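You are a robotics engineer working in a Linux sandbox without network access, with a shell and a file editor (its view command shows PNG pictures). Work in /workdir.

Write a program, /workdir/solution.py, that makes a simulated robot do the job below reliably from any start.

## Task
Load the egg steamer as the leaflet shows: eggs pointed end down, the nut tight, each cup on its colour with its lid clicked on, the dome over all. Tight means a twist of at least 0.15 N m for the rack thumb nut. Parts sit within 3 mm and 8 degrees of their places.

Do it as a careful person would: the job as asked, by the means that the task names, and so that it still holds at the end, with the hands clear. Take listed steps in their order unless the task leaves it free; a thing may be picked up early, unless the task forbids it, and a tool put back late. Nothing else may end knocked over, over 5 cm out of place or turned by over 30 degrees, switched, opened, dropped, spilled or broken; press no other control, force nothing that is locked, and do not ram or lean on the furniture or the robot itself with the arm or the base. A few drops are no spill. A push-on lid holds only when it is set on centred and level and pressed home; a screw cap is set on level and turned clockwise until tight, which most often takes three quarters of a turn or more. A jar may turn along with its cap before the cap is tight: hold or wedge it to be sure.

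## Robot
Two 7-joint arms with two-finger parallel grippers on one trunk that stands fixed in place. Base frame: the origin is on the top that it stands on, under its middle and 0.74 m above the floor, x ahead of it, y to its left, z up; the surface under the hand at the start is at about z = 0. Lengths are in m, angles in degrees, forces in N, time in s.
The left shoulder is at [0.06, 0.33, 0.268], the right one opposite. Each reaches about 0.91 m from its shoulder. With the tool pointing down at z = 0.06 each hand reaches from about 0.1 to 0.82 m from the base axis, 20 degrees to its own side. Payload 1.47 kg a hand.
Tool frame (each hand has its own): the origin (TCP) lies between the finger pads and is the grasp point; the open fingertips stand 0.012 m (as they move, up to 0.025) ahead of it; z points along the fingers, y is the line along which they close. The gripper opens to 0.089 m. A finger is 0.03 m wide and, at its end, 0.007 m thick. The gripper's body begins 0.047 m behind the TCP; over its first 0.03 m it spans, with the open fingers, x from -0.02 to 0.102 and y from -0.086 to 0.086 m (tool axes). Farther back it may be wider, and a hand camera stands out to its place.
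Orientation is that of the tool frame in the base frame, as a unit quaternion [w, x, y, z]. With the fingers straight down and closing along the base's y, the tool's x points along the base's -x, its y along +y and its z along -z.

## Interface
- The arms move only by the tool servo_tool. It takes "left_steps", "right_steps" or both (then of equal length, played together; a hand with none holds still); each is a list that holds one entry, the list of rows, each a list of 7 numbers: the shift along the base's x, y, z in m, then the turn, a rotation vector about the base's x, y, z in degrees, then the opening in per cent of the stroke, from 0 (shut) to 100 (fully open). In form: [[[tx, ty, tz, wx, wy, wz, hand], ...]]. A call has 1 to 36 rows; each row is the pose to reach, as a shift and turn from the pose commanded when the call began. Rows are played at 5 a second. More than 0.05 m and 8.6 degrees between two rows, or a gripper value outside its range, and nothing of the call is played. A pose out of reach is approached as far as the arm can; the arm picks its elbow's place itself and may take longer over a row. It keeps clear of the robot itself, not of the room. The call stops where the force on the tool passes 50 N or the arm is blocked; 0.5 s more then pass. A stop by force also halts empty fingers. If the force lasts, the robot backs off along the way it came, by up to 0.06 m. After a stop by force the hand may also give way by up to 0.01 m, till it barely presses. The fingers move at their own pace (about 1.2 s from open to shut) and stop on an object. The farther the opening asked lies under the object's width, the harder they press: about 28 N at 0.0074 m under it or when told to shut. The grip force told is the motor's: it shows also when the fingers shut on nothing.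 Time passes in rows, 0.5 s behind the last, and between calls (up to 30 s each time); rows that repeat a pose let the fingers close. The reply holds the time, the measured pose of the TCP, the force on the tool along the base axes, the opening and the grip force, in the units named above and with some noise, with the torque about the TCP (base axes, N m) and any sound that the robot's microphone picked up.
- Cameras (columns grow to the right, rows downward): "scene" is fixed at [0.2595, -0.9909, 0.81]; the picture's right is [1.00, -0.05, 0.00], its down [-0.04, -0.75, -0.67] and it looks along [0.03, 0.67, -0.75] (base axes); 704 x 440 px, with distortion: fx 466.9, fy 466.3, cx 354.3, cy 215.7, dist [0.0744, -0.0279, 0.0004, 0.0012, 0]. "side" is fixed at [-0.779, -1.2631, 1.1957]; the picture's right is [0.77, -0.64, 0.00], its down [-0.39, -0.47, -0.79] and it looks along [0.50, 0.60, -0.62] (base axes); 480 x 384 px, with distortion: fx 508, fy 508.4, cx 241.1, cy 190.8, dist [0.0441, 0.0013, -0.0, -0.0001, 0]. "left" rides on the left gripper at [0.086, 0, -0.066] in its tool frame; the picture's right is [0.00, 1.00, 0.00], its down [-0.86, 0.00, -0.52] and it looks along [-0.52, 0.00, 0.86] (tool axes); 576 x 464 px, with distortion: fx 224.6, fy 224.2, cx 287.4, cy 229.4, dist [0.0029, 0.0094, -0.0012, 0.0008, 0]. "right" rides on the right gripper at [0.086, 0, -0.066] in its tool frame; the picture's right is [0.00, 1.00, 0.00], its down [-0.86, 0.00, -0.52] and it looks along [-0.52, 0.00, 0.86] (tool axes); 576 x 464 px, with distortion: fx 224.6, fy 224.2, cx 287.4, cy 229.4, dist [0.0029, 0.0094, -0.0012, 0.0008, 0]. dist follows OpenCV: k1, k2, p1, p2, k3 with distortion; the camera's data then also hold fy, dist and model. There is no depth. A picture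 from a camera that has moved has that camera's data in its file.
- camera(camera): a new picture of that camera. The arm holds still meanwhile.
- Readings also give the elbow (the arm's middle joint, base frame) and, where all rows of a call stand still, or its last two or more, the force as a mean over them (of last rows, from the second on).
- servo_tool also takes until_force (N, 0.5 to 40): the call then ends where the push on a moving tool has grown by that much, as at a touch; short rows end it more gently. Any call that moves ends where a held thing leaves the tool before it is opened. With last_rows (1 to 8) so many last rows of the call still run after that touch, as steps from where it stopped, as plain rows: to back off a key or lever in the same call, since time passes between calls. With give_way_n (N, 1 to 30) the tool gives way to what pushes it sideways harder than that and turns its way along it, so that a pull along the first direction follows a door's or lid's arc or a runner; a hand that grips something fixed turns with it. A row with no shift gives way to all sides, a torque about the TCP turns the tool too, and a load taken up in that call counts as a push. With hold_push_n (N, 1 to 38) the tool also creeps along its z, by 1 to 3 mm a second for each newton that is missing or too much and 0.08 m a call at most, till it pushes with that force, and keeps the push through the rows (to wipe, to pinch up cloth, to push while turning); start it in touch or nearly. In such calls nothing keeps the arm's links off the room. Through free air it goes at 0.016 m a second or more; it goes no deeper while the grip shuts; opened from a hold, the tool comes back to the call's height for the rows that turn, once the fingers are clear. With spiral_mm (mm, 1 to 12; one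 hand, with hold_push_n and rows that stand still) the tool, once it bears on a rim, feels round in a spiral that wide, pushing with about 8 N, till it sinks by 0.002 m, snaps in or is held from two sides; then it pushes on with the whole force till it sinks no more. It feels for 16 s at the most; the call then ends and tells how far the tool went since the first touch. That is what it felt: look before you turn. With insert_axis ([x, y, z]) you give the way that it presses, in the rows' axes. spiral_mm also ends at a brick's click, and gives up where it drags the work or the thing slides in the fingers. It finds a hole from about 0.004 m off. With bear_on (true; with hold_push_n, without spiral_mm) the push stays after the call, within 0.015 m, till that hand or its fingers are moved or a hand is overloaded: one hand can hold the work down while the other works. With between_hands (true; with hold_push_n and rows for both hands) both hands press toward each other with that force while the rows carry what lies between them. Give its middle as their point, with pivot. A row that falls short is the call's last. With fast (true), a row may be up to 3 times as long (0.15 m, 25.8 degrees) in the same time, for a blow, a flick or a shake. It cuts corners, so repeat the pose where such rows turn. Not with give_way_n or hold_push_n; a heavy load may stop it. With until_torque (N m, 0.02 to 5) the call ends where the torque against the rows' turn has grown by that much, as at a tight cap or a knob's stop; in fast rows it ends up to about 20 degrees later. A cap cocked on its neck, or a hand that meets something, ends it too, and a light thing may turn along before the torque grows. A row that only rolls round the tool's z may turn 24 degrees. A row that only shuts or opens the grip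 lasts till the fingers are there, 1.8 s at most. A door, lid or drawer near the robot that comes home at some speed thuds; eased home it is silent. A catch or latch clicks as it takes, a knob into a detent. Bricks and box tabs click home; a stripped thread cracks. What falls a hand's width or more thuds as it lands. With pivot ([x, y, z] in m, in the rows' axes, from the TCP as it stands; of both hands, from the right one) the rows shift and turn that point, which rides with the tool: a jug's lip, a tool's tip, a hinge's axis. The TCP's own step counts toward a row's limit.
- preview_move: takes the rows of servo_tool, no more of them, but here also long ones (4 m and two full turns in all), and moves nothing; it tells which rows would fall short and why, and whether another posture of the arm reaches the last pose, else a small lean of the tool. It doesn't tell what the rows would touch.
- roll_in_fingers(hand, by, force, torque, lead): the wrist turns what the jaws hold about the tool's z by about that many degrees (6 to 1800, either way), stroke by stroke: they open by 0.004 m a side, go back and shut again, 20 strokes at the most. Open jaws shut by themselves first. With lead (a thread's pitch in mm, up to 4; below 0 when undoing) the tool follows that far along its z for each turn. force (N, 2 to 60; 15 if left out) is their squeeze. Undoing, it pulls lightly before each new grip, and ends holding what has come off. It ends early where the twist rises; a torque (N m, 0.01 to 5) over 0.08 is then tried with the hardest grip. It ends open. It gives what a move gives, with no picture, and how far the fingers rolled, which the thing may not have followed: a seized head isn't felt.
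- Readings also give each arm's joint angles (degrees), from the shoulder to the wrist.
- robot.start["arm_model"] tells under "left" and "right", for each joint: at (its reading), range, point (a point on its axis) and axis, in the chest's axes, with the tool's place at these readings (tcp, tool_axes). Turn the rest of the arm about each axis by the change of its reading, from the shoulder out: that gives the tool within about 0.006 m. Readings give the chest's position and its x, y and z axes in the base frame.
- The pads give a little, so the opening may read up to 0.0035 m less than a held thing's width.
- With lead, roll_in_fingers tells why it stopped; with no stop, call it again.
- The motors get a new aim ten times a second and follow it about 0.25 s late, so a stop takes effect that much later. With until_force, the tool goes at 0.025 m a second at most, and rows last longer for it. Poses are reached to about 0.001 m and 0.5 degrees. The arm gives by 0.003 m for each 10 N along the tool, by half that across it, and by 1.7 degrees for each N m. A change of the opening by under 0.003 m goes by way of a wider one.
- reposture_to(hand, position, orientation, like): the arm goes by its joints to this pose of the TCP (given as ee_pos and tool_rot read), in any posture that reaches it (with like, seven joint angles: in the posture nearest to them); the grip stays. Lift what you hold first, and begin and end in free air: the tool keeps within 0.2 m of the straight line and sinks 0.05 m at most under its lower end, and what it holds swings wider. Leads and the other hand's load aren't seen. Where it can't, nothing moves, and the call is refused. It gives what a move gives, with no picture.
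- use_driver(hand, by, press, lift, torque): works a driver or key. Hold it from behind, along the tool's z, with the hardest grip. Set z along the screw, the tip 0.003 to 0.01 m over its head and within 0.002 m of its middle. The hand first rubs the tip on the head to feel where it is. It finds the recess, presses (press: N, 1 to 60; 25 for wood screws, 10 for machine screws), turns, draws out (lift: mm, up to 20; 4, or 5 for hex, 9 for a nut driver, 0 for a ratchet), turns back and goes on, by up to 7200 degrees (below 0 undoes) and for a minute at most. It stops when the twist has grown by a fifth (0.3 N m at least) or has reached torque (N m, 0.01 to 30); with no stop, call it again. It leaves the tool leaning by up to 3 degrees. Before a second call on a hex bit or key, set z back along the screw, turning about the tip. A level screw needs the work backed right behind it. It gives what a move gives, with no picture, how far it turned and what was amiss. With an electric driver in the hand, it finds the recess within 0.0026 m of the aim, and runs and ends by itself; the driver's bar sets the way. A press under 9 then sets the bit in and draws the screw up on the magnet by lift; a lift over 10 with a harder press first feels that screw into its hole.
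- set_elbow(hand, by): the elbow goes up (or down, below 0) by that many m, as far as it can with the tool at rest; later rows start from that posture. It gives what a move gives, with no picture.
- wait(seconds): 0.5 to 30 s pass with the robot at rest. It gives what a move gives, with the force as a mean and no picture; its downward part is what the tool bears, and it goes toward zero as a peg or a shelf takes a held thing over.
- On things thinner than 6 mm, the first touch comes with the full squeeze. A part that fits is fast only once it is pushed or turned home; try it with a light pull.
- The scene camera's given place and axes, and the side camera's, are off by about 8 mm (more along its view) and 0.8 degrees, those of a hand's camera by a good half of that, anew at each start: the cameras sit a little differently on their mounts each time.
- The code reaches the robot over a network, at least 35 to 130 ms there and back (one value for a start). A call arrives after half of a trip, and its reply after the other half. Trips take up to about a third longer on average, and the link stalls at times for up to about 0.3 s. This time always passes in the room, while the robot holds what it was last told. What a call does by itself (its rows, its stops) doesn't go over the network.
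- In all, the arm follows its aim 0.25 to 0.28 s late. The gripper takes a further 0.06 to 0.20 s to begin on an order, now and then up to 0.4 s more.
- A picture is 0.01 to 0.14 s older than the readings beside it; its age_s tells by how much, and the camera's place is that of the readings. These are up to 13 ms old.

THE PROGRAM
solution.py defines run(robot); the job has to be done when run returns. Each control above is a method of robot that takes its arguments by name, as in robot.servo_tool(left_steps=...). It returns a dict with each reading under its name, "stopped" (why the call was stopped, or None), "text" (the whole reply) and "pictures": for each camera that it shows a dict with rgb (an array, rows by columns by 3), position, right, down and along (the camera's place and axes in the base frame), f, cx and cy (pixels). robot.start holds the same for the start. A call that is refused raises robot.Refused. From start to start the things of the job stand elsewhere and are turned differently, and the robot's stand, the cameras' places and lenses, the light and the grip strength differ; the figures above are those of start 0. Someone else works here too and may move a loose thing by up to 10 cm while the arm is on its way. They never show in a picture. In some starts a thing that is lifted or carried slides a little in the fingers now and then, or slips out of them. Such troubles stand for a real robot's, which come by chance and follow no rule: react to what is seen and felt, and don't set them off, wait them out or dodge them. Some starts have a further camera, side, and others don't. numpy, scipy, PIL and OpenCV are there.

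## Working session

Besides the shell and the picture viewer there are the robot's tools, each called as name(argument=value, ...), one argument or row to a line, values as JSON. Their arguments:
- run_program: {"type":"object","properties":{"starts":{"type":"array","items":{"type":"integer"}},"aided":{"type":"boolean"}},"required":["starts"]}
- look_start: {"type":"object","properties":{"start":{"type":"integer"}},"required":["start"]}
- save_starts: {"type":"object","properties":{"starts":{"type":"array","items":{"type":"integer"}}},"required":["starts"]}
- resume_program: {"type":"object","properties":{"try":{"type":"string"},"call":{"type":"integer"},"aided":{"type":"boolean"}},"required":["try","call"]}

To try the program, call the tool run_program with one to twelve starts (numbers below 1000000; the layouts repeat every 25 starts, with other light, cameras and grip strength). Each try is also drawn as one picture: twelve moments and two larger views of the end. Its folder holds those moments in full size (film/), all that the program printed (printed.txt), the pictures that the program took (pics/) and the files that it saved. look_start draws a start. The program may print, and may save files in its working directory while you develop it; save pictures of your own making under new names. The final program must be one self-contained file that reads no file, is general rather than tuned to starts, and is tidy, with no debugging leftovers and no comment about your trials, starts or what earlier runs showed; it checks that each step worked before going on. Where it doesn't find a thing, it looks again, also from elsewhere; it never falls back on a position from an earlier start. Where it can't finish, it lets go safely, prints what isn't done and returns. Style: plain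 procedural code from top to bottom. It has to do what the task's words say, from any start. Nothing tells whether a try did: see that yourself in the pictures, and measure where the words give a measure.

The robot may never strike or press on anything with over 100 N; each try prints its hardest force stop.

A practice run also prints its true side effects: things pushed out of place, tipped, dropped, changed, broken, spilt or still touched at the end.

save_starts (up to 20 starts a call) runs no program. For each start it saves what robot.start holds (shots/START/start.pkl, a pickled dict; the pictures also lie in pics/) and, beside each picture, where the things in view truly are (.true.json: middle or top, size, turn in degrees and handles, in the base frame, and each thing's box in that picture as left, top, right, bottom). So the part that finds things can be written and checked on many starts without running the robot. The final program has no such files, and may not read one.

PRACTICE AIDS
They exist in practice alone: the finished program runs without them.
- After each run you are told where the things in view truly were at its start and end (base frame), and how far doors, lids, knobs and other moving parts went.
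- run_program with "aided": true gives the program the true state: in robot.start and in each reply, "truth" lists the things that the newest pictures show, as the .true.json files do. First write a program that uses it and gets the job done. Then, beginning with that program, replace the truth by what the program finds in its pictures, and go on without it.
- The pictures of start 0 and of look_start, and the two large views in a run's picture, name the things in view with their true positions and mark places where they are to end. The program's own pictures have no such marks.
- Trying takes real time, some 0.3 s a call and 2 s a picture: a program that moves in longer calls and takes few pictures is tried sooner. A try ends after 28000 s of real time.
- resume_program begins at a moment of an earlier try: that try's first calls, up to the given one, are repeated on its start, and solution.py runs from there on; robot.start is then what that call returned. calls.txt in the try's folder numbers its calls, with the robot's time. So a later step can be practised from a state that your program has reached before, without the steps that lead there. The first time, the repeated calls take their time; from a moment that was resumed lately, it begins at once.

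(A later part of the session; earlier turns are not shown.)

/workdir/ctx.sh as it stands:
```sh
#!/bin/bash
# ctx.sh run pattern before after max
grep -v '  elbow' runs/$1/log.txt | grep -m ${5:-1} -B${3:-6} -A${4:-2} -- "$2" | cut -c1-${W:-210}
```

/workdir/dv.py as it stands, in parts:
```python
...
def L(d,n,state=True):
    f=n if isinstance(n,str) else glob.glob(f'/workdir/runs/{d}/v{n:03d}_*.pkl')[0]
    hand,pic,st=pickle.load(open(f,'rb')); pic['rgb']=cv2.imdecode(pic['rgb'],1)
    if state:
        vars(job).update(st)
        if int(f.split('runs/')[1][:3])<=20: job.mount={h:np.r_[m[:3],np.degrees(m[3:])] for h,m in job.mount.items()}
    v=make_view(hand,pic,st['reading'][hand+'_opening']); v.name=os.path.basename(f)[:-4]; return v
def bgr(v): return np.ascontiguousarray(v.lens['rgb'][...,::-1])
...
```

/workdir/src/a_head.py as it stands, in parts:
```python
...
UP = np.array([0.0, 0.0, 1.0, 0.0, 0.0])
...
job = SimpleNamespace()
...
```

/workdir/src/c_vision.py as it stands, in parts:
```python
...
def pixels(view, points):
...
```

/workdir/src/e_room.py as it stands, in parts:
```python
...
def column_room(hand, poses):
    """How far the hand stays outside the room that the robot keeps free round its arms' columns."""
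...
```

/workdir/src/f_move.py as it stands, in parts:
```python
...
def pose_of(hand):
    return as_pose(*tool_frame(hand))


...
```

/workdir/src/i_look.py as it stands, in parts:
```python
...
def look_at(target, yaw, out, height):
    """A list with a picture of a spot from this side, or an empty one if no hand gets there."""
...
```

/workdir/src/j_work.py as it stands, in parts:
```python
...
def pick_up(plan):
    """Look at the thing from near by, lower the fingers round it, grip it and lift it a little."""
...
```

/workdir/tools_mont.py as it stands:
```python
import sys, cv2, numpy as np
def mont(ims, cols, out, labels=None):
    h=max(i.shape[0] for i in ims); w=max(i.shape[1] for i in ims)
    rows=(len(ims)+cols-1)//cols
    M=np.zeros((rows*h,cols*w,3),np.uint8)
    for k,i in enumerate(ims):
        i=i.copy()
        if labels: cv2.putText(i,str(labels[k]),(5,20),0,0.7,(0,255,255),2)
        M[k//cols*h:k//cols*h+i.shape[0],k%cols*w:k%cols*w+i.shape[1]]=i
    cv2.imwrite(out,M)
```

run_program(
  starts=[51,53,58,60,62,67],
  aided=true,
)

```text
start 51: the program ran to its end; ended at 934 s after 375 calls; force stops 0; side effects: es egg0 broken; picture: runs/027_start51/film.png
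truly, at the start (base frame, m): egg steamer base middle [0.266, -0.212, 0.039], turned -65.0 degrees; egg rack middle [0.387, 0.045, 0.01], turned -79.0 degrees; brown egg middle [0.169, 0.109, 0.032], turned -97.0 degrees; brown egg middle [0.162, 0.051, 0.032], turned -97.0 degrees; brown egg middle [0.155, -0.006, 0.032], turned -97.0 degrees; brown egg middle [0.226, 0.102, 0.032], turned -97.0 degrees; brown egg middle [0.219, 0.044, 0.032], turned -97.0 degrees; brown egg middle [0.212, -0.013, 0.032], turned -97.0 degrees; tier post middle [0.238, 0.202, 0.041], turned -100.0 degrees; cup rack middle [0.399, 0.259, 0.01], turned -134.0 degrees; green egg bite cup middle [0.209, -0.377, 0.015], turned -101.0 degrees; orange egg bite cup middle [0.192, -0.468, 0.015], turned -70.0 degrees; green egg bite cup middle [0.339, -0.38, 0.015], turned -93.0 degrees; orange egg bite cup middle [0.318, -0.462, 0.015], turned -81.0 degrees; steamer dome middle [0.494, -0.361, 0.075], turned -97.0 degrees; rack thumb nut middle [0.14, 0.214, 0.009], turned -121.0 degrees
truly, at the end (base frame, m): egg steamer base middle [0.266, -0.212, 0.039], turned -65.0 degrees; egg rack middle [0.266, -0.212, 0.05], turned -65.0 degrees; brown egg middle [2.449, 7.449, -60.712], turned -97.0 degrees; brown egg middle [0.236, -0.256, 0.072], turned 107.0 degrees; brown egg middle [0.155, -0.006, 0.032], turned -97.0 degrees; brown egg middle [0.213, -0.207, 0.072], turned -56.0 degrees; brown egg middle [0.219, 0.044, 0.032], turned -97.0 degrees; brown egg middle [0.212, -0.013, 0.032], turned -97.0 degrees; tier post middle [0.238, 0.202, 0.041], turned -100.0 degrees; cup rack middle [0.399, 0.259, 0.01], turned -134.0 degrees; green egg bite cup middle [0.209, -0.377, 0.015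], turned -101.0 degrees; orange egg bite cup middle [0.192, -0.468, 0.015], turned -70.0 degrees; green egg bite cup middle [0.339, -0.38, 0.015], turned -93.0 degrees; orange egg bite cup middle [0.318, -0.462, 0.015], turned -81.0 degrees; steamer dome middle [0.494, -0.361, 0.075], turned -97.0 degrees; rack thumb nut middle [0.14, 0.214, 0.009], turned -121.0 degrees
egg rack: injected drop 0.05
egg: injected drop 0.03
egg: injected drop 0.10
egg: not found: egg
egg: not found: egg
Not done: egg, egg, egg, egg, post, cup rack, nut, cup, cup, cup, cup, lid, lid, lid, lid, dome

start 53: the program ran to its end; ended at 1868 s after 709 calls; force stops 0; side effects: none; picture: runs/027_start53/film.png
truly, at the start (base frame, m): egg steamer base middle [0.228, -0.247, 0.039], turned -90.0 degrees; egg rack middle [0.345, -0.026, 0.01], turned -84.0 degrees; brown egg middle [0.133, 0.063, 0.032], turned -94.0 degrees; brown egg middle [0.129, 0.005, 0.032], turned -94.0 degrees; brown egg middle [0.125, -0.052, 0.032], turned -94.0 degrees; brown egg middle [0.191, 0.059, 0.032], turned -94.0 degrees; brown egg middle [0.187, 0.001, 0.032], turned -94.0 degrees; brown egg middle [0.183, -0.057, 0.032], turned -94.0 degrees; tier post middle [0.066, 0.096, 0.041], turned -76.0 degrees; cup rack middle [0.342, 0.214, 0.01], turned -81.0 degrees; green egg bite cup middle [0.17, -0.424, 0.015], turned -102.0 degrees; orange egg bite cup middle [0.063, -0.427, 0.015], turned -120.0 degrees; green egg bite cup middle [0.25, -0.405, 0.015], turned -100.0 degrees; orange egg bite cup middle [0.162, -0.517, 0.015], turned -113.0 degrees; steamer dome middle [0.391, -0.478, 0.075], turned -79.0 degrees; rack thumb nut middle [0.044, 0.207, 0.009], turned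 -90.0 degrees
truly, at the end (base frame, m): egg steamer base middle [0.228, -0.247, 0.039], turned -90.0 degrees; egg rack middle [0.227, -0.247, 0.05], turned -90.0 degrees; brown egg middle [0.182, -0.272, 0.072], turned -160.0 degrees; brown egg middle [0.228, -0.195, 0.072], turned -118.0 degrees; brown egg middle [0.275, -0.221, 0.072], turned 140.0 degrees; brown egg middle [0.182, -0.221, 0.072], turned -74.0 degrees; brown egg middle [0.228, -0.3, 0.072], turned 96.0 degrees; brown egg middle [0.274, -0.273, 0.072], turned -168.0 degrees; tier post middle [0.228, -0.247, 0.101], turned 86.0 degrees; cup rack middle [0.227, -0.247, 0.118], turned -95.0 degrees; green egg bite cup middle [0.166, -0.457, 0.023], turned -136.0 degrees; orange egg bite cup middle [0.265, -0.216, 0.127], turned -29.0 degrees; green egg bite cup middle [0.25, -0.405, 0.015], turned -100.0 degrees; orange egg bite cup middle [0.19, -0.278, 0.127], turned -58.0 degrees; steamer dome middle [0.391, -0.478, 0.075], turned -79.0 degrees; rack thumb nut middle [0.228, -0.247, 0.137], turned -64.0 degrees
egg rack: injected drop 0.08
egg: injected drop 0.03
egg: injected drop 0.09
egg: injected drop 0.04
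post: injected drop 0.05
post: stopped in row 24 (right hand): the arm was blocked (arm near the robot's body); the commanded pose is now the measured one
post: the arm fell short of its aim
cup rack: injected drop 0.09
nut: injected drop 0.09
cup: injected drop 0.06
cup: injected drop 0.04
cup: not found: cup
cup: not found: cup
Not done: cup, cup, lid, lid, lid, lid, dome

start 58: the program ran to its end; ended at 817 s after 312 calls; force stops 0; side effects: es egg3 broken; picture: runs/027_start58/film.png
truly, at the start (base frame, m): egg steamer base middle [0.236, -0.256, 0.039], turned -104.0 degrees; egg rack middle [0.288, -0.023, 0.01], turned -79.0 degrees; brown egg middle [0.095, 0.076, 0.032], turned -92.0 degrees; brown egg middle [0.093, 0.018, 0.032], turned -92.0 degrees; brown egg middle [0.091, -0.04, 0.032], turned -92.0 degrees; brown egg middle [0.153, 0.074, 0.032], turned -92.0 degrees; brown egg middle [0.151, 0.016, 0.032], turned -92.0 degrees; brown egg middle [0.149, -0.042, 0.032], turned -92.0 degrees; tier post middle [0.115, 0.159, 0.041], turned -53.0 degrees; cup rack middle [0.354, 0.224, 0.01], turned -125.0 degrees; green egg bite cup middle [0.083, -0.421, 0.015], turned -63.0 degrees; orange egg bite cup middle [0.121, -0.498, 0.015], turned -114.0 degrees; green egg bite cup middle [0.196, -0.416, 0.015], turned -79.0 degrees; orange egg bite cup middle [0.23, -0.483, 0.015], turned -88.0 degrees; steamer dome middle [0.373, -0.526, 0.075], turned -88.0 degrees; rack thumb nut middle [0.093, 0.206, 0.009], turned -105.0 degrees
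truly, at the end (base frame, m): egg steamer base middle [0.236, -0.256, 0.039], turned -104.0 degrees; egg rack middle [0.237, -0.256, 0.05], turned -104.0 degrees; brown egg middle [0.095, 0.076, 0.032], turned -92.0 degrees; brown egg middle [0.093, 0.018, 0.032], turned -92.0 degrees; brown egg middle [0.091, -0.04, 0.032], turned -92.0 degrees; brown egg middle [5.401, 7.401, -60.712], turned -95.0 degrees; brown egg middle [0.151, 0.016, 0.032], turned -92.0 degrees; brown egg middle [0.149, -0.042, 0.032], turned -92.0 degrees; tier post middle [0.115, 0.159, 0.041], turned -53.0 degrees; cup rack middle [0.354, 0.224, 0.01], turned -125.0 degrees; green egg bite cup middle [0.083, -0.421, 0.015], turned -63.0 degrees; orange egg bite cup middle [0.121, -0.498, 0.015], turned -114.0 degrees; green egg bite cup middle [0.196, -0.416, 0.015], turned -79.0 degrees; orange egg bite cup middle [0.23, -0.483, 0.015], turned -88.0 degrees; steamer dome middle [0.373, -0.526, 0.075], turned -88.0 degrees; rack thumb nut middle [0.093, 0.206, 0.009], turned -105.0 degrees
egg rack: injected drop 0.08
egg: injected drop 0.09
egg: not found: egg
egg: not found: egg
Not done: egg, egg, egg, egg, egg, egg, post, cup rack, nut, cup, cup, cup, cup, lid, lid, lid, lid, dome

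start 60: the program ran to its end; ended at 1053 s after 420 calls; force stops 0; side effects: es egg5 broken; picture: runs/027_start60/film.png
truly, at the start (base frame, m): egg steamer base middle [0.361, -0.162, 0.039], turned -81.0 degrees; egg rack middle [0.384, 0.084, 0.01], turned -76.0 degrees; brown egg middle [0.137, 0.054, 0.032], turned -89.0 degrees; brown egg middle [0.137, -0.004, 0.032], turned -89.0 degrees; brown egg middle [0.138, -0.062, 0.032], turned -89.0 degrees; brown egg middle [0.195, 0.055, 0.032], turned -89.0 degrees; brown egg middle [0.195, -0.003, 0.032], turned -89.0 degrees; brown egg middle [0.196, -0.061, 0.032], turned -89.0 degrees; tier post middle [0.271, 0.26, 0.041], turned -107.0 degrees; cup rack middle [0.406, 0.325, 0.01], turned -103.0 degrees; green egg bite cup middle [0.17, -0.24, 0.015], turned -75.0 degrees; orange egg bite cup middle [0.197, -0.352, 0.015], turned -125.0 degrees; green egg bite cup middle [0.344, -0.318, 0.015], turned -54.0 degrees; orange egg bite cup middle [0.34, -0.416, 0.015], turned -88.0 degrees; steamer dome middle [0.488, -0.386, 0.075], turned -96.0 degrees; rack thumb nut middle [0.22, 0.275, 0.009], turned -101.0 degrees
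truly, at the end (base frame, m): egg steamer base middle [0.361, -0.162, 0.039], turned -81.0 degrees; egg rack middle [0.361, -0.162, 0.05], turned -79.0 degrees; brown egg middle [0.31, -0.145, 0.072], turned -145.0 degrees; brown egg middle [0.352, -0.11, 0.072], turned -151.0 degrees; brown egg middle [0.138, -0.062, 0.032], turned -89.0 degrees; brown egg middle [0.32, -0.196, 0.072], turned -33.0 degrees; brown egg middle [0.371, -0.214, 0.072], turned 144.0 degrees; brown egg middle [7.5, 7.5, -60.712], turned -89.0 degrees; tier post middle [0.271, 0.26, 0.041], turned -107.0 degrees; cup rack middle [0.406, 0.325, 0.01], turned -103.0 degrees; green egg bite cup middle [0.17, -0.24, 0.015], turned -75.0 degrees; orange egg bite cup middle [0.197, -0.352, 0.015], turned -125.0 degrees; green egg bite cup middle [0.344, -0.318, 0.015], turned -54.0 degrees; orange egg bite cup middle [0.34, -0.416, 0.015], turned -88.0 degrees; steamer dome middle [0.488, -0.386, 0.075], turned -96.0 degrees; rack thumb nut middle [0.22, 0.275, 0.009], turned -101.0 degrees
egg rack: injected drop 0.05
egg: injected drop 0.04
egg: injected drop 0.03
egg: injected drop 0.09
egg: not found: egg
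egg: not found: egg
Not done: egg, egg, post, cup rack, nut, cup, cup, cup, cup, lid, lid, lid, lid, dome

start 62: the program ran to its end; ended at 1069 s after 422 calls; force stops 0; side effects: es egg2 broken; picture: runs/027_start62/film.png
truly, at the start (base frame, m): egg steamer base middle [0.301, -0.259, 0.039], turned -101.0 degrees; egg rack middle [0.379, -0.029, 0.01], turned -87.0 degrees; brown egg middle [0.168, 0.047, 0.032], turned -112.0 degrees; brown egg middle [0.146, -0.007, 0.032], turned -112.0 degrees; brown egg middle [0.124, -0.06, 0.032], turned -112.0 degrees; brown egg middle [0.221, 0.026, 0.032], turned -112.0 degrees; brown egg middle [0.2, -0.028, 0.032], turned -112.0 degrees; brown egg middle [0.178, -0.082, 0.032], turned -112.0 degrees; tier post middle [0.187, 0.156, 0.041], turned -90.0 degrees; cup rack middle [0.397, 0.192, 0.01], turned -120.0 degrees; green egg bite cup middle [0.203, -0.423, 0.015], turned -93.0 degrees; orange egg bite cup middle [0.111, -0.421, 0.015], turned -61.0 degrees; green egg bite cup middle [0.312, -0.439, 0.015], turned -73.0 degrees; orange egg bite cup middle [0.182, -0.503, 0.015], turned -111.0 degrees; steamer dome middle [0.445, -0.502, 0.075], turned -88.0 degrees; rack thumb nut middle [0.242, 0.229, 0.009], turned -85.0 degrees
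truly, at the end (base frame, m): egg steamer base middle [0.301, -0.259, 0.039], turned -101.0 degrees; egg rack middle [0.301, -0.259, 0.05], turned -101.0 degrees; brown egg middle [0.261, -0.224, 0.072], turned -169.0 degrees; brown egg middle [0.312, -0.206, 0.072], turned 168.0 degrees; brown egg middle [4.449, 7.4, -60.712], turned -108.0 degrees; brown egg middle [0.251, -0.275, 0.072], turned -69.0 degrees; brown egg middle [0.292, -0.311, 0.072], turned -141.0 degrees; brown egg middle [0.179, -0.082, 0.032], turned -112.0 degrees; tier post middle [0.187, 0.156, 0.041], turned -90.0 degrees; cup rack middle [0.397, 0.192, 0.01], turned -120.0 degrees; green egg bite cup middle [0.203, -0.423, 0.015], turned -93.0 degrees; orange egg bite cup middle [0.111, -0.421, 0.015], turned -61.0 degrees; green egg bite cup middle [0.312, -0.439, 0.015], turned -73.0 degrees; orange egg bite cup middle [0.182, -0.503, 0.015], turned -111.0 degrees; steamer dome middle [0.445, -0.502, 0.075], turned -88.0 degrees; rack thumb nut middle [0.242, 0.229, 0.009], turned -85.0 degrees
egg rack: injected drop 0.07
egg: injected drop 0.03
egg: injected drop 0.05
egg: injected drop 0.08
egg: not found: egg
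egg: not found: egg
Not done: egg, egg, post, cup rack, nut, cup, cup, cup, cup, lid, lid, lid, lid, dome

start 67: the program ran to its end; ended at 1707 s after 661 calls; force stops 0; side effects: none; picture: runs/027_start67/film.png
truly, at the start (base frame, m): egg steamer base middle [0.313, -0.264, 0.039], turned -100.0 degrees; egg rack middle [0.433, 0.009, 0.01], turned -73.0 degrees; brown egg middle [0.134, 0.022, 0.032], turned -67.0 degrees; brown egg middle [0.157, -0.032, 0.032], turned -67.0 degrees; brown egg middle [0.18, -0.085, 0.032], turned -67.0 degrees; brown egg middle [0.187, 0.045, 0.032], turned -67.0 degrees; brown egg middle [0.21, -0.008, 0.032], turned -67.0 degrees; brown egg middle [0.233, -0.062, 0.032], turned -67.0 degrees; tier post middle [0.163, 0.163, 0.041], turned -83.0 degrees; cup rack middle [0.416, 0.224, 0.01], turned -95.0 degrees; green egg bite cup middle [0.195, -0.424, 0.015], turned -122.0 degrees; orange egg bite cup middle [0.255, -0.507, 0.015], turned -124.0 degrees; green egg bite cup middle [0.296, -0.415, 0.015], turned -80.0 degrees; orange egg bite cup middle [0.346, -0.507, 0.015], turned -100.0 degrees; steamer dome middle [0.514, -0.507, 0.075], turned -127.0 degrees; rack thumb nut middle [0.304, 0.086, 0.009], turned -87.0 degrees
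truly, at the end (base frame, m): egg steamer base middle [0.313, -0.264, 0.039], turned -100.0 degrees; egg rack middle [0.313, -0.264, 0.05], turned -100.0 degrees; brown egg middle [0.362, -0.245, 0.072], turned 95.0 degrees; brown egg middle [0.354, -0.298, 0.072], turned -141.0 degrees; brown egg middle [0.273, -0.23, 0.072], turned -88.0 degrees; brown egg middle [0.323, -0.212, 0.072], turned -130.0 degrees; brown egg middle [0.305, -0.316, 0.072], turned -121.0 degrees; brown egg middle [0.263, -0.282, 0.072], turned 26.0 degrees; tier post middle [0.313, -0.265, 0.101], turned 80.0 degrees; cup rack middle [0.313, -0.265, 0.118], turned 80.0 degrees; green egg bite cup middle [0.195, -0.424, 0.015], turned -122.0 degrees; orange egg bite cup middle [0.255, -0.507, 0.015], turned -124.0 degrees; green egg bite cup middle [0.296, -0.415, 0.015], turned -80.0 degrees; orange egg bite cup middle [0.346, -0.507, 0.015], turned -100.0 degrees; steamer dome middle [0.514, -0.507, 0.075], turned -127.0 degrees; rack thumb nut middle [0.179, 0.202, 0.013], turned 155.0 degrees
egg rack: injected drop 0.06
egg rack: the fingers met something on their way down
egg: injected drop 0.04
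egg: injected drop 0.05
egg: injected drop 0.03
egg: it is not seen on its seat
post: injected drop 0.07
post: it is not seen on its seat
cup rack: injected drop 0.05
nut: injected drop 0.10
nut: it has shifted
nut: the fingers did not close on it
nut: it is not where it was seen last
nut: it is not where it was seen last
nut: it is not where it was seen last
nut: the arm fell short of its aim
letting go: the arm fell short of its aim
parking: the arm fell short of its aim
Not done: nut, cup, cup, cup, cup, lid, lid, lid, lid, dome
```

```bash
cd /workdir && W=190 ./ctx.sh 027_start67 "INJECT nut" 0 100 1 | grep -v "look \|reposture"; echo; W=200 ./ctx.sh 027_start53 "INJECT post" 0 32 1 | grep -v "look \|reposture"; grep -h -A6 "INJECT" runs/027_*/log.txt | grep "askew" | cut -c1-100
```

```text
1272 INJECT nut h0.071
1273    servo_tool right [0.3044, 0.0868, 0.1256] [-0.6, 0.2, -0.6]  ['heard: thud']
1273    fingers 0.033600000000000005 0.0342 0.0
1273 !! do_step Trouble injected drop 0.10
1293 askew nut 3 2 m0.36 tilt89 [188.2, 199.8, 10.7] terr[9.2, -1.2, 15.7] tilt86
1344 restock []
1344 PLAN nut left lean 15 w 0.0256 off [0.0, 0.0] take 312 leave 144 cost 0.8 [178.1, 202.1, 0.0] call 530
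1353    sight nut m0.40 s1.00 d [-0.9, 0.3, 0.0] terr[-1.8, 1.4, 5.0] tilt86
1358    sight nut m0.32 s0.85 d [-3.6, 7.9, 0.0] terr[-5.4, 9.4, 5.0] tilt86
1358 !! pick_up Trouble it has shifted
1389 askew nut 3 2 m0.48 tilt15 [178.0, 204.0, 3.6] terr[-1.0, 3.0, 8.6] tilt86
1389 PLAN nut left lean 5 w 0.0256 off [0.0, 0.0] take 276 leave 270 cost 1.1 [178.0, 204.0, 3.6] call 548
1398    sight nut m0.49 s1.00 d [0.3, 0.0, 0.0] terr[-0.7, 3.1, 8.6] tilt86
1405    sight nut m0.31 s0.93 d [0.8, 0.9, 0.0] terr[0.0, 4.0, 8.6] tilt86
1406    fingers 0.006600000000000002 0.0288 25.1
1407    fingers 0.033600000000000005 0.0337 0.0
1407 !! pick_up Trouble the fingers did not close on it
1440 askew nut 3 2 m0.45 tilt7 [177.5, 202.8, 3.0] terr[-1.5, 0.8, 8.0] tilt86
1440 PLAN nut right lean 5 w 0.0256 off [0.0, 0.0] take 336 leave 204 cost 1.2 [177.5, 202.8, 3.0] call 572
1476    sight nut m0.28 s1.00 d [1.1, 0.2, 0.0] terr[-0.4, 1.0, 8.0] tilt86
1476 !! pick_up Trouble it is not where it was seen last
1541 askew nut 3 2 m0.41 tilt7 [178.4, 202.1, 1.3] terr[-0.6, 0.1, 6.3] tilt86
1611 restock []
1611 PLAN nut left lean -15 w 0.0256 off [0.0, 0.0] take 192 leave 6 cost 1.0 [177.7, 202.5, 0.0] call 629
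1626    sight nut m0.31 s1.00 d [0.0, 0.5, 0.0] terr[-1.3, 1.0, 5.0] tilt86
1626 !! pick_up Trouble it is not where it was seen last
1666 askew nut 3 2 m0.48 tilt14 [177.4, 203.9, 2.9] terr[-1.6, 1.9, 7.9] tilt86
1666 PLAN nut right lean 5 w 0.0256 off [0.0, 0.0] take 102 leave 114 cost 1.7 [177.4, 203.9, 2.9] call 650
1702    sight nut m0.26 s1.00 d [-0.9, -0.1, 0.0] terr[-2.5, 1.8, 7.9] tilt86
1702 !! pick_up Trouble it is not where it was seen last
1704    servo_tool right [0.1776, 0.191, 0.1207] [0.6, -0.5, 0.5]  ['right hand out of reach, approached as far as the arm can: row 5 (row 5: the arm would meet the other arm; short by 0.003
1705    servo_tool right [0.1775, 0.191, 0.1205] [-0.5, 0.3, -0.3]  ['right hand out of reach, approached as far as the arm can: row 1 (row 1: the arm would meet the other arm; short by 0.00
1705 !! play Trouble the arm fell short of its aim
1706    servo_tool right [0.1776, 0.191, 0.1205] [-0.1, -0.6, -0.2]  ['right hand out of reach, approached as far as the arm can: row 1 (row 1: the arm would meet the other arm; short by 0.0
1706 !! play Trouble the arm fell short of its aim
1707    servo_tool right [0.1775, 0.191, 0.1205] [-0.1, 0.0, -0.2]  ['right hand out of reach, approached as far as the arm can: row 1 (row 1: the arm would meet the other arm; short by 0.00
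1707 !! play Trouble the arm fell short of its aim
1707 end

716 INJECT post h0.027
717    fingers 0.033600000000000005 0.0339 0.0
717 !! do_step Trouble injected drop 0.05
725    servo_tool right [0.0426, 0.0751, 0.1378] [-0.3, -0.2, 0.1]  ["stopped in row 24 (right hand): the arm was blocked (arm near the robot's body); the commanded pose is now the measured one"]
725 !! play Trouble stopped in row 24 (right hand): the arm was blocked (arm near the robot's body); the commanded pose is now the measured one
729    servo_tool right [0.0422, 0.075, 0.1618] [0.2, -0.5, -0.4]  ["right hand out of reach, approached as far as the arm can: row 2 (row 2: the arm would meet the robot's body; short by 0.002 m and"
729 !! play Trouble the arm fell short of its aim
753 askew post 3 5 m0.79 tilt0 [65.5, 95.3, 0.0] terr[0.5, 0.3, 0.0] tilt0 yaw-0.1
753 PLAN post right lean 0 w 0.019 off [0.0, 0.0] take 0 leave 0 cost 0.9 [65.5, 95.3, 0.0] call 305
761    sight post m0.78 s1.00 d [-0.0, -0.1, 0.0] terr[0.5, 0.2, 0.0] tilt0 yaw0.4
766    sight post m0.74 s0.90 d [-0.1, -0.4, 0.0] terr[0.4, -0.2, 0.0] tilt0 yaw0.5
768    fingers 0.0 0.0189 22.8
789    held post m0.68 d [-0.0, -0.0, 0.4] tilt0.4 terr[-0.6, -0.1, 0.9] tilt0 yaw0.5
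789    track 8 m0.82 s1.00 [0.2, 0.3, 0.0] y-0.1 terr[0.7, 0.1, 0.0] tilt0 yaw0.2
797    servo_tool right [0.2281, -0.2466, 0.1125] [-0.1, 0.3, 0.1] TOUCH []
797    insert post True [0.3, 0.3, 0.4] 
798    fingers 0.027 0.0275 0.1
802    track 9 m0.78 s1.00 [-0.1, 0.2, 0.0] y-0.0 terr[0.6, 0.2, 0.0] tilt0 yaw0.2
802    fit post m0.79 s1.00 [227.9, -246.9, 59.7] terr[-0.1, 0.1, -0.3] tilt0 yaw-0.0
802    on_seat post True [0.0, 0.2, -0.3] tilt0.5 terr[-0.1, 0.1, -0.3] tilt0 yaw-0.0
802    on_seat post True [0.0, 0.2, -0.3] tilt0.5 terr[-0.1, 0.1, -0.3] tilt0 yaw-0.0
802 PLAN cup rack right lean 0 w 0.019 off [0.0, 0.0] take 0 leave 180 cost 1.0 [342.4, 213.9, 0.0] call 323
815    sight cup rack m0.86 s0.91 d [-0.1, -0.6, 0.0] terr[0.3, -0.7, 0.0] tilt0 yaw-0.0
820    sight cup rack m0.91 s0.76 d [0.3, 0.1, 0.0] terr[0.7, -0.7, 0.0] tilt0 yaw0.1
226 askew egg rack 3 2 m0.95 tilt0 [385.1, 44.3, 0.0] terr[-0.9, 0.3, 0.0] tilt0 yaw0.5
309 askew egg 3 5 m0.87 tilt0 [225.3, 102.0, 0.0] terr[-0.7, -0.0, -0.7] tilt0
320 askew egg 3 5 m0.95 tilt0 [191.5, 59.1, 0.0] terr[0.5, 0.1, -0.7] tilt0
598 askew egg 3 4 m0.94 tilt0 [182.8, -57.1, 0.0] terr[-0.2, -0.1, -0.7] tilt0
848 askew cup rack 3 2 m0.80 tilt0 [341.5, 213.4, 0.0] terr[-0.5, -0.6, 0.0] tilt0 yaw0.2
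226 askew egg rack 3 2 m0.99 tilt0 [384.6, 85.2, 0.0] terr[-0.4, 0.2, 0.0] tilt0 yaw-0.2
311 askew egg 3 5 m0.90 tilt0 [194.8, 55.3, 0.0] terr[-0.2, 0.3, -0.7] tilt0
226 askew egg rack 3 3 m0.97 tilt0 [433.4, 8.0, 0.0] terr[-0.6, -0.0, 0.0] tilt0 yaw0.4
350 askew egg 3 5 m0.90 tilt0 [132.8, 21.4, 0.0] terr[-0.2, -0.6, 0.3] tilt2
471 askew egg 3 5 m0.88 tilt14 [137.6, 19.1, 1.0] terr[5.6, -4.9, 5.3] tilt12
```

```bash
cd /workdir && export OMP_NUM_THREADS=1 && grep "look \|INJECT" runs/027_start67/log.txt | sed -n '/INJECT nut/,$p' | head -5; grep "look \|INJECT\|askew" runs/027_start53/log.txt | sed -n '/INJECT cup h/,$p' | tail -42 | head -12; python3 - <<'E'
from dv import *
F=sorted(glob.glob('runs/027_start67/v*pick_up.pkl')); v=L('',F[-1]); p=pose_of('right'); print(p,job.reading['left_joint angles'],job.reading['right_joint angles'],job.reading['right_elbow'],column_room('right',p),column_room('right',p+.025*UP))
def crop(v,at,r=34,z=5):
    u=pixels(v,np.array(at)).astype(int); u=np.clip(u,r,[576-r,464-r]); return cv2.resize(bgr(v)[u[1]-r:u[1]+r,u[0]-r:u[0]+r],(300,300),interpolation=cv2.INTER_CUBIC)
ims=[]
G=sorted(glob.glob('runs/027_start67/v*.pkl'))
for f in [g for g in G if 'look_at' in g][-6:]+F[-6:-4]: ims.append(crop(L('',f),[.179,.202,.013],26))
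G=sorted(glob.glob('runs/027_start53/v*look_at.pkl'))
for f in G[-6:-2]: ims.append(crop(L('',f),[.166,-.457,.023],50))
mont(ims,4,'tmp/m.png')
E
```

```text
1272 INJECT nut h0.071
1277 look 106 look_at right call 502
1283 look 107 look_at right call 504
1293 look 108 look_at right call 507
1304 look 109 survey right call 510
1519 look 122 survey right call 563
1522 look 123 survey right call 565
1542 look 124 survey left call 573
1545 look 125 survey left call 575
1549 look 126 survey left call 577
1552 look 127 survey left call 579
1578 look 128 survey right call 588
1582 look 129 survey right call 591
1587 look 130 survey right call 593
1590 look 131 survey right call 595
1610 look 132 survey left call 603
1612 look 133 survey left call 605
[ 0.1773  0.1906  0.1051 90.     -8.4369] [-73.8, 28.8, -2.0, 57.8, 0.8, 93.4, -0.7] [30.0, 24.3, 48.9, 119.4, -26.0, 38.6, 4.7] [0.1739, -0.2199, 0.5241] 0.006829333070895283 -0.027317016957409984
```

View /workdir/tmp/m.png

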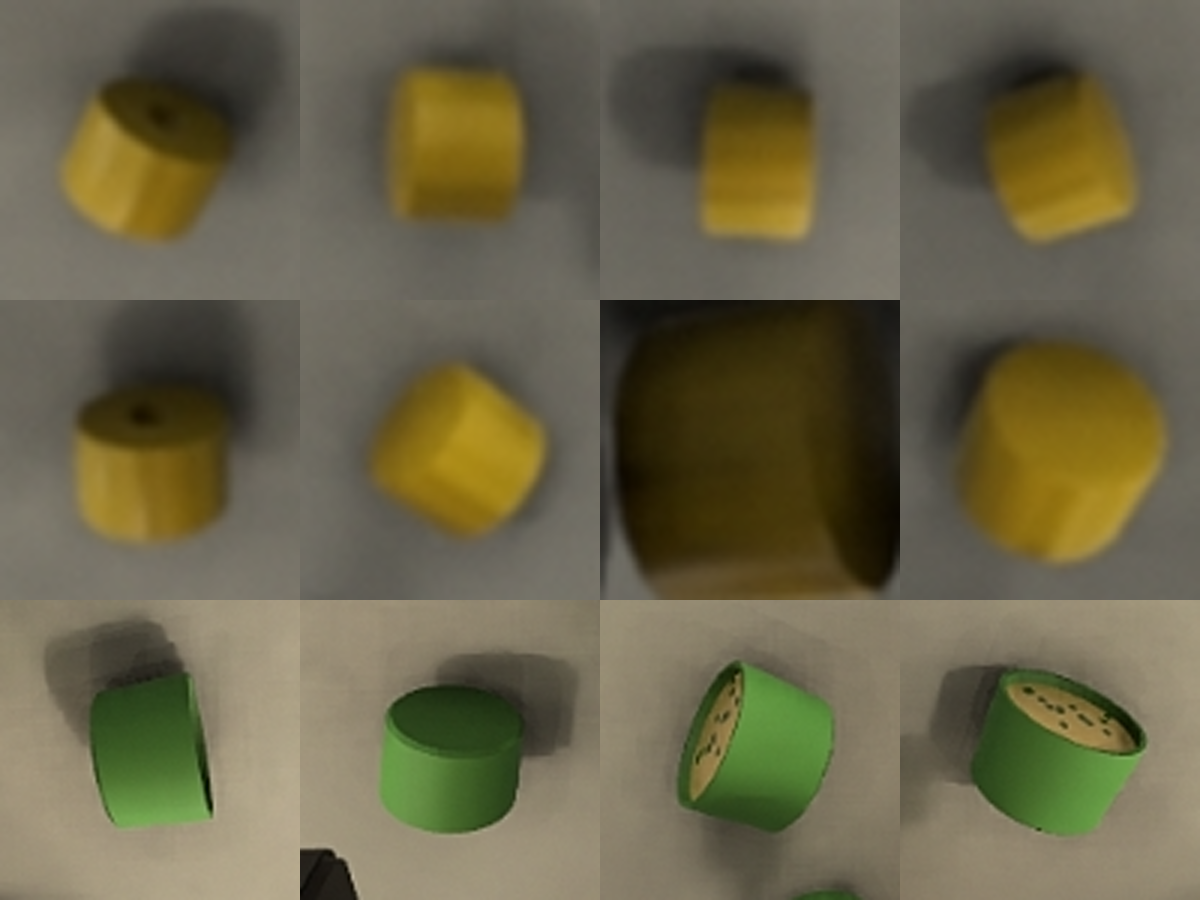

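```bash
cd /workdir; ls; wc -l src/*; cat build.sh; cat src/z_inject.py
```

```text
build.sh
ctx.sh
dev_ba.py
dev_core.py
dev_dims.py
dev_fing.py
dev_plan.py
dev_sec.py
dev_v.py
dv.py
ed.py
geo.py
lib_move.py
mkheld.py
mkset.py
pics
runs
shots
solution.py
src
start0
t_askew.py
t_close.py
t_col.py
t_held.py
t_seated.py
t_seated2.py
t_survey.py
t_tier.py
t_tier2.py
tmp
tools_mont.py
tools_view.py
  102 src/a_head.py
  139 src/b_parts.py
  226 src/c_vision.py
   71 src/collect1.py
  161 src/d_find.py
   90 src/e_room.py
  172 src/f_move.py
  155 src/h_plan.py
  195 src/i_look.py
  290 src/j_work.py
   73 src/z_dev.py
   19 src/z_inject.py
 1693 total
#!/bin/bash
cd /workdir/src; cat a_head.py b_parts.py c_vision.py d_find.py e_room.py f_move.py h_plan.py i_look.py j_work.py > ../solution.py
[ "$1" = dev ] && cat z_dev.py >> ../solution.py
cd ..; python3 -c "import ast;ast.parse(open('solution.py').read())"; wc -l solution.py

# ---- dev: injected drops
_pick = pick_up
job.dropped = {}
def pick_up(plan):
    _pick(plan)
    kind, hand = plan.thing.kind, plan.hand
    if not hasattr(job, 'rng'): job.rng = np.random.default_rng(int(abs(job.base.at[0]) * 1e7))
    n = job.dropped[kind] = job.dropped.get(kind, 0) + 1
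    if n not in DROPS.get(kind, ()): return
    h = job.rng.uniform(*HEIGHTS)
    P = pose_of(hand) + UP * h
    play(hand, slowed(hand, P[None]))
    if TILTED:
        P[4] -= 45; P[:3] += 0.02 * toward(P[3]) * 0
        play(hand, leg(hand, to_polar(hand, pose_of(hand)), to_polar(hand, P)))
    log('INJECT', kind, f'h{h:.3f}')
    thing = release(); thing.at, thing.lost = thing.at * [1, 1, 0], True
    raise Trouble(f"injected drop {h + 0.025:.2f}")
```

```bash
cd /workdir; cat src/a_head.py src/b_parts.py
```

```text
"""Load the egg steamer as its leaflet shows.

Order of work: egg rack, six eggs, tier post, cup rack, thumb nut, four cups,
four lids, dome. Parts are found by fitting their outlines to the pictures of
the hand cameras. Every part is looked at again before it is gripped, while it
is held and after it is set down.

Lengths are in m and angles in degrees. A hand pose is [x, y, z, yaw, lean]:
yaw is the direction in which the hand's camera stands out, and lean tips the
hand about the line along which its fingers close, camera downward.
"""
import re
from types import SimpleNamespace

import cv2
import numpy as np
from scipy.spatial.transform import Rotation

HANDS = ("left", "right")
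OTHER = {"left": "right", "right": "left"}
SHOULDER = {"left": np.array([0.06, 0.33, 0.268]), "right": np.array([0.06, -0.33, 0.268])}
MIRROR = {"left": -1, "right": 1}
PARKED = {"left": (0.6, 75, 0.35, 0, 0), "right": (0.6, -75, 0.32, 0, 0)}
STROKE = 0.089
CAMERA_AT = np.array([0.0864, 0.0, -0.0661])
CAMERA_AXES = np.array([[0.0, -0.8559, -0.5171], [1.0, 0.0, 0.0], [0.0, -0.5171, 0.8559]])
AREA = np.array([[-0.02, -0.82], [0.68, 0.44]])
# The robot's own trunk and arm columns, as upright cylinders (x, y, radius, bottom, top).
STAND = np.array([[0.0, 0.0, 0.054, 0, 0.06], [0.022, 0.0, 0.04, 0.06, 0.112], [-0.02, 0.0, 0.04, 0.06, 0.112],
                  [-0.07, 0.0, 0.04, 0.06, 0.5]]
                 + [[0.06, y, *rest] for y in (0.33, -0.33)
                    for rest in ((0.063, 0, 0.014), (0.048, 0, 0.16), (0.06, 0.16, 0.33))])
UP = np.array([0.0, 0.0, 1.0, 0.0, 0.0])
BARRED = 100.0

job = SimpleNamespace()


class Trouble(Exception):
    """A step did not go as it should."""


# ---------------------------------------------------------------- geometry

def wrap(angle, period=360):
    return (angle + period / 2) % period - period / 2


def toward(angle):
    a = np.radians(angle)
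    return np.stack([np.cos(a), np.sin(a), np.zeros_like(a)], -1)


def bearing(vector):
    return np.degrees(np.arctan2(vector[..., 1], vector[..., 0]))


def flat_length(vector):
    return np.hypot(vector[..., 0], vector[..., 1])


def unit(vector):
    return vector / (np.linalg.norm(vector, axis=-1, keepdims=True) + 1e-12)


def turned(points, angle):
    c, s = np.cos(np.radians(angle)), np.sin(np.radians(angle))
    x, y = c * points[..., 0] - s * points[..., 1], s * points[..., 0] + c * points[..., 1]
    return np.stack([x, y, points[..., 2] + 0 * x], -1)


def tool_axes(poses):
    """Matrices whose columns are the tool's x, y and z."""
    lean = np.radians(poses[..., 4])
    c, s, zero = np.cos(lean), np.sin(lean), 0 * lean
    columns = [c, zero, -s], [zero, zero - 1, zero], [-s, zero, -c]
    return np.stack([turned(np.stack(column, -1), poses[..., 3]) for column in columns], -1)


def as_pose(at, axes):
    """Hand poses from the tool's places and axes."""
    lean = np.degrees(np.arctan2(-axes[..., 2, 0], -axes[..., 2, 2]))
    return np.stack([*np.moveaxis(at, -1, 0), bearing(axes[..., 1]) + 90, lean], -1)


def to_polar(hand, poses):
    """Poses as radius, heading, height, wrist twist and lean about the hand's shoulder."""
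    out = poses[..., :3] - SHOULDER[hand]
    heading = bearing(out)
    twist = wrap(poses[..., 3] - heading)
    return np.stack([flat_length(out), heading, poses[..., 2], twist, poses[..., 4]], -1)


def from_polar(hand, polar):
    radius, heading, z, twist, lean = np.moveaxis(np.asarray(polar, float), -1, 0)
    x, y, _ = np.moveaxis(SHOULDER[hand] + np.asarray(radius)[..., None] * toward(heading), -1, 0)
    return np.stack([x, y, z, heading + twist, lean], -1)


def grid(*axes):
    return np.stack(np.meshgrid(*axes, indexing="ij"), -1).reshape(-1, len(axes)).astype(float)


# ------------------------------------------------------------------- parts

def lathe(*profile, at=(0, 0, 0)):
    """Points on a round body, from (radius, height) pairs."""
    ring = toward(np.arange(0, 360, 6.0))
    return np.concatenate([ring * radius + at + z * UP[:3] for radius, z in profile])


def block(half_x, half_y, *heights):
    return grid([-half_x, half_x], [-half_y, half_y], heights)


def dots(radius, z, count=8):
    return toward(np.arange(count) * 360 / count) * radius + z * UP[:3]


def shape(edges, solids, marks, period=0, masks_itself=False, **hues):
    """What a part looks like and what room it takes.

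    Edges are convex bodies, each with the colour step from outside its outline to inside, and NEAR
    or FAR if only that side of it shows. Solids are upright cylinders (x, y, radius, height) that
    hold the part. At its marks it shows hues within the given ranges. Period is the turn after
    which it looks the same, 0 for a round part.
    """
    return SimpleNamespace(edges=edges, solids=np.array(solids, float), marks=marks, hues=hues,
                           period=period, masks_itself=masks_itself, radius=solids[0][2])


NEAR, FAR = 1, -1
LIGHT, DARK, ANY = (1, 0, 0), (-1, 0, 0), (0, 0, 0)
RED, NOT_RED, YELLOW, BLUE = (0, 1, 0), (0, -1, 0), (0, 0, 1), (0, -0.4, -0.9)
TINT = {"orange": (0, 0.7, 0.7), "green": (0, -0.7, 0.7)}
GREY = {"red": (-0.09, 0.12), "yellow": (-0.18, 0.2)}
EGG_SEATS, CUP_SEATS = dots(0.0531, 0, 6), turned(dots(0.049, 0, 4), 45)
CUP_COLOURS = ("green", "orange", "green", "orange")
EGG_PROFILE = [(0.0212 * np.sin(a) * (1 + 0.15 * np.cos(a)), 0.0323 + 0.029 * np.cos(a))
               for a in np.linspace(0, np.pi, 25)]

COUNTS = {"egg rack": 1, "base": 1, "cup rack": 1, "dome": 1, "cup": 4, "egg": 6, "post": 1, "nut": 1, "lid": 4}
SHAPES = {
    "base": shape(
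        [(lathe((0.0897, 0.011), (0.0897, 0.0387)), RED), (lathe((0.0903, 0.04), (0.0903, 0.0546)), ANY)],
        [(0, 0, 0.09, 0.054), (0, 0, 0.009, 0.078)],
        dots(0.09, 0.025, 24), masks_itself=True, red=(0.5, 2), yellow=(0.1, 0.65)),
    "egg rack": shape(
        [(lathe((radius, 0.0194), at=seat), step)
         for seat in EGG_SEATS for radius, step in ((0.0217, LIGHT), (0.0185, DARK))],
        [(0, 0, 0.078, 0.0042), (0, 0, 0.016, 0.02)] + [(x, y, 0.0217, 0.0194) for x, y, _ in EGG_SEATS],
        np.r_[dots(0.035, 0.015), dots(0.065, 0.015, 12)], period=60, grain=(0.03, 0.2), **GREY),
    "hub": shape([(block(0.013, 0.0095, 0.02), LIGHT), (block(0.0085, 0.005, 0.016), DARK)], [(0, 0, 0.016, 0.02)], None),
    "egg": shape(
        [(lathe(*EGG_PROFILE), TINT["orange"])],
        [(0, 0, 0.0215, 0.046), (0, 0, 0.02, 0.052), (0, 0, 0.017, 0.057), (0, 0, 0.012, 0.0613)],
        dots(0.015, 0.037), red=(0.3, 0.58), yellow=(0.3, 0.68)),
    "post": shape(
        [(block(0.0128, 0.0091, 0, 0.0475), DARK)],
        [(0, 0, 0.016, 0.048), (0, 0, 0.009, 0.068), (0, 0, 0.005, 0.082)],
        np.r_[dots(0.007, 0.005, 4), dots(0.007, 0.045, 4)], period=180, light=(0, 0.6), **GREY),
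    "cup rack": shape(
        [(lathe((0.0276, 0.0043), (0.0276, 0.011), at=seat), TINT[colour])
         for seat, colour in zip(CUP_SEATS, CUP_COLOURS)] + [(lathe((0.077, 0), (0.077, 0.0043)), BLUE)],
        [(0, 0, 0.077, 0.0043), (0, 0, 0.016, 0.02)] + [(x, y, 0.0276, 0.011) for x, y, _ in CUP_SEATS],
        np.r_[dots(0.035, 0.004), dots(0.065, 0.004, 12)], period=180, masks_itself=True,
        red=(-0.35, -0.06), yellow=(-0.6, -0.12)),
    "nut": shape(
        [(lathe((0.0126, 0.0005), (0.0125, 0.0178)), YELLOW), (lathe((0.0125, 0.0178)), (0.5, 0, 0.85))],
        [(0, 0, 0.0128, 0.018)],
        dots(0.008, 0.014), red=(0.05, 0.38), yellow=(0.5, 1.5)),
    "cup": shape(
        [(lathe((0.0218, 0.001), (0.0232, 0.03)), YELLOW), (lathe((0.0216, 0.03)), LIGHT, NEAR),
         (lathe((0.0213, 0.0267)), LIGHT, FAR)],
        [(0, 0, 0.023, 0.03)],
        dots(0.014, 0.027), red=(-0.03, 0.34), yellow=(0.2, 0.65)),
    "lid": shape(
        [(lathe((0.0265, 0.0103)), LIGHT), (lathe((0.0265, 0), (0.0265, 0.0103)), ANY)], [(0, 0, 0.0265, 0.0103)],
        dots(0.02, 0.0103), light=(1.08, 9), **GREY),
    "dome": shape(
        [(lathe((0.085, 0), (0.085, 0.0082)), (-0.4, 0.9, 0)), (lathe((0.0178, 0.1238), (0.0153, 0.148)), DARK)],
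        [(0, 0, 0.085, 0.112), (0, 0, 0.065, 0.124), (0, 0, 0.018, 0.149)],
        dots(0.011, 0.142), light=(0, 0.65), **GREY),
}


def new_thing(kind, at, yaw=0.0):
    return SimpleNamespace(kind=kind, at=np.array(at, float), axes=turned(np.eye(3), yaw).T,
                           colour=None, seat=None, lost=False, done=False)


def moved(things, shift=0.0, turn=(0, 0, 0), centre=0.0):
    """Copies of the things, turned by a rotation vector about the centre and then shifted."""
    turn = Rotation.from_rotvec(turn, degrees=True).as_matrix()
    copies = [SimpleNamespace(**vars(thing)) for thing in things]
    for thing in copies:
        thing.at, thing.axes = centre + turn @ (thing.at - centre) + shift, turn @ thing.axes
    return copies


def known(without=None):
    """The things whose places are known. What is in the steamer is lost along with the base."""
    return [thing for thing in job.things
            if not (thing.lost or thing.seat and job.base.lost or thing is without)]


def yaw_of(thing):
    return float(bearing(thing.axes[:, 0]))


def tilt_of(thing, up=UP[:3]):
    return np.degrees(np.arccos(min(1, thing.axes[:, 2] @ up)))


def middle_of(thing):
    return thing.at + thing.axes[:, 2] * SHAPES[thing.kind].edges[0][0][:, 2].mean()


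def solids_of(things):
    """Upright cylinders (x, y, radius, bottom, top) that hold these things."""
    rows = [np.empty((0, 5))]
    for thing in things:
        x, y, radius, height = SHAPES[thing.kind].solids.T
        middles = thing.at + np.column_stack([x, y, height / 2]) @ thing.axes.T
        sine, cosine = flat_length(thing.axes[:, 2]), abs(thing.axes[2, 2])
        half = height / 2 * cosine + radius * sine
        rows.append(np.column_stack([middles[:, :2], radius + height / 2 * sine, middles[:, 2] - half, middles[:, 2] + half]))
    return np.concatenate(rows)


def fingertip(opening):
    """How far the fingertips stand ahead of the TCP."""
    return np.sqrt(0.055**2 - (opening / 2 - 0.009)**2) - 0.030


def finger_sections(opening):
    """Cross-sections (z, half width, inner y, outer y) of one finger, from its tip back."""
    sections = np.array([(0, 13, 0, 7), (-16, 15, 0, 7), (-18, 15, 0, 12), (-40, 15, 0, 13),
                         (-48, 17, 0, 22), (-62, 19, 0, 44), (-85, 19, 0, 44)]) / 1000
    return sections + [fingertip(opening), 0, opening / 2, opening / 2]
```

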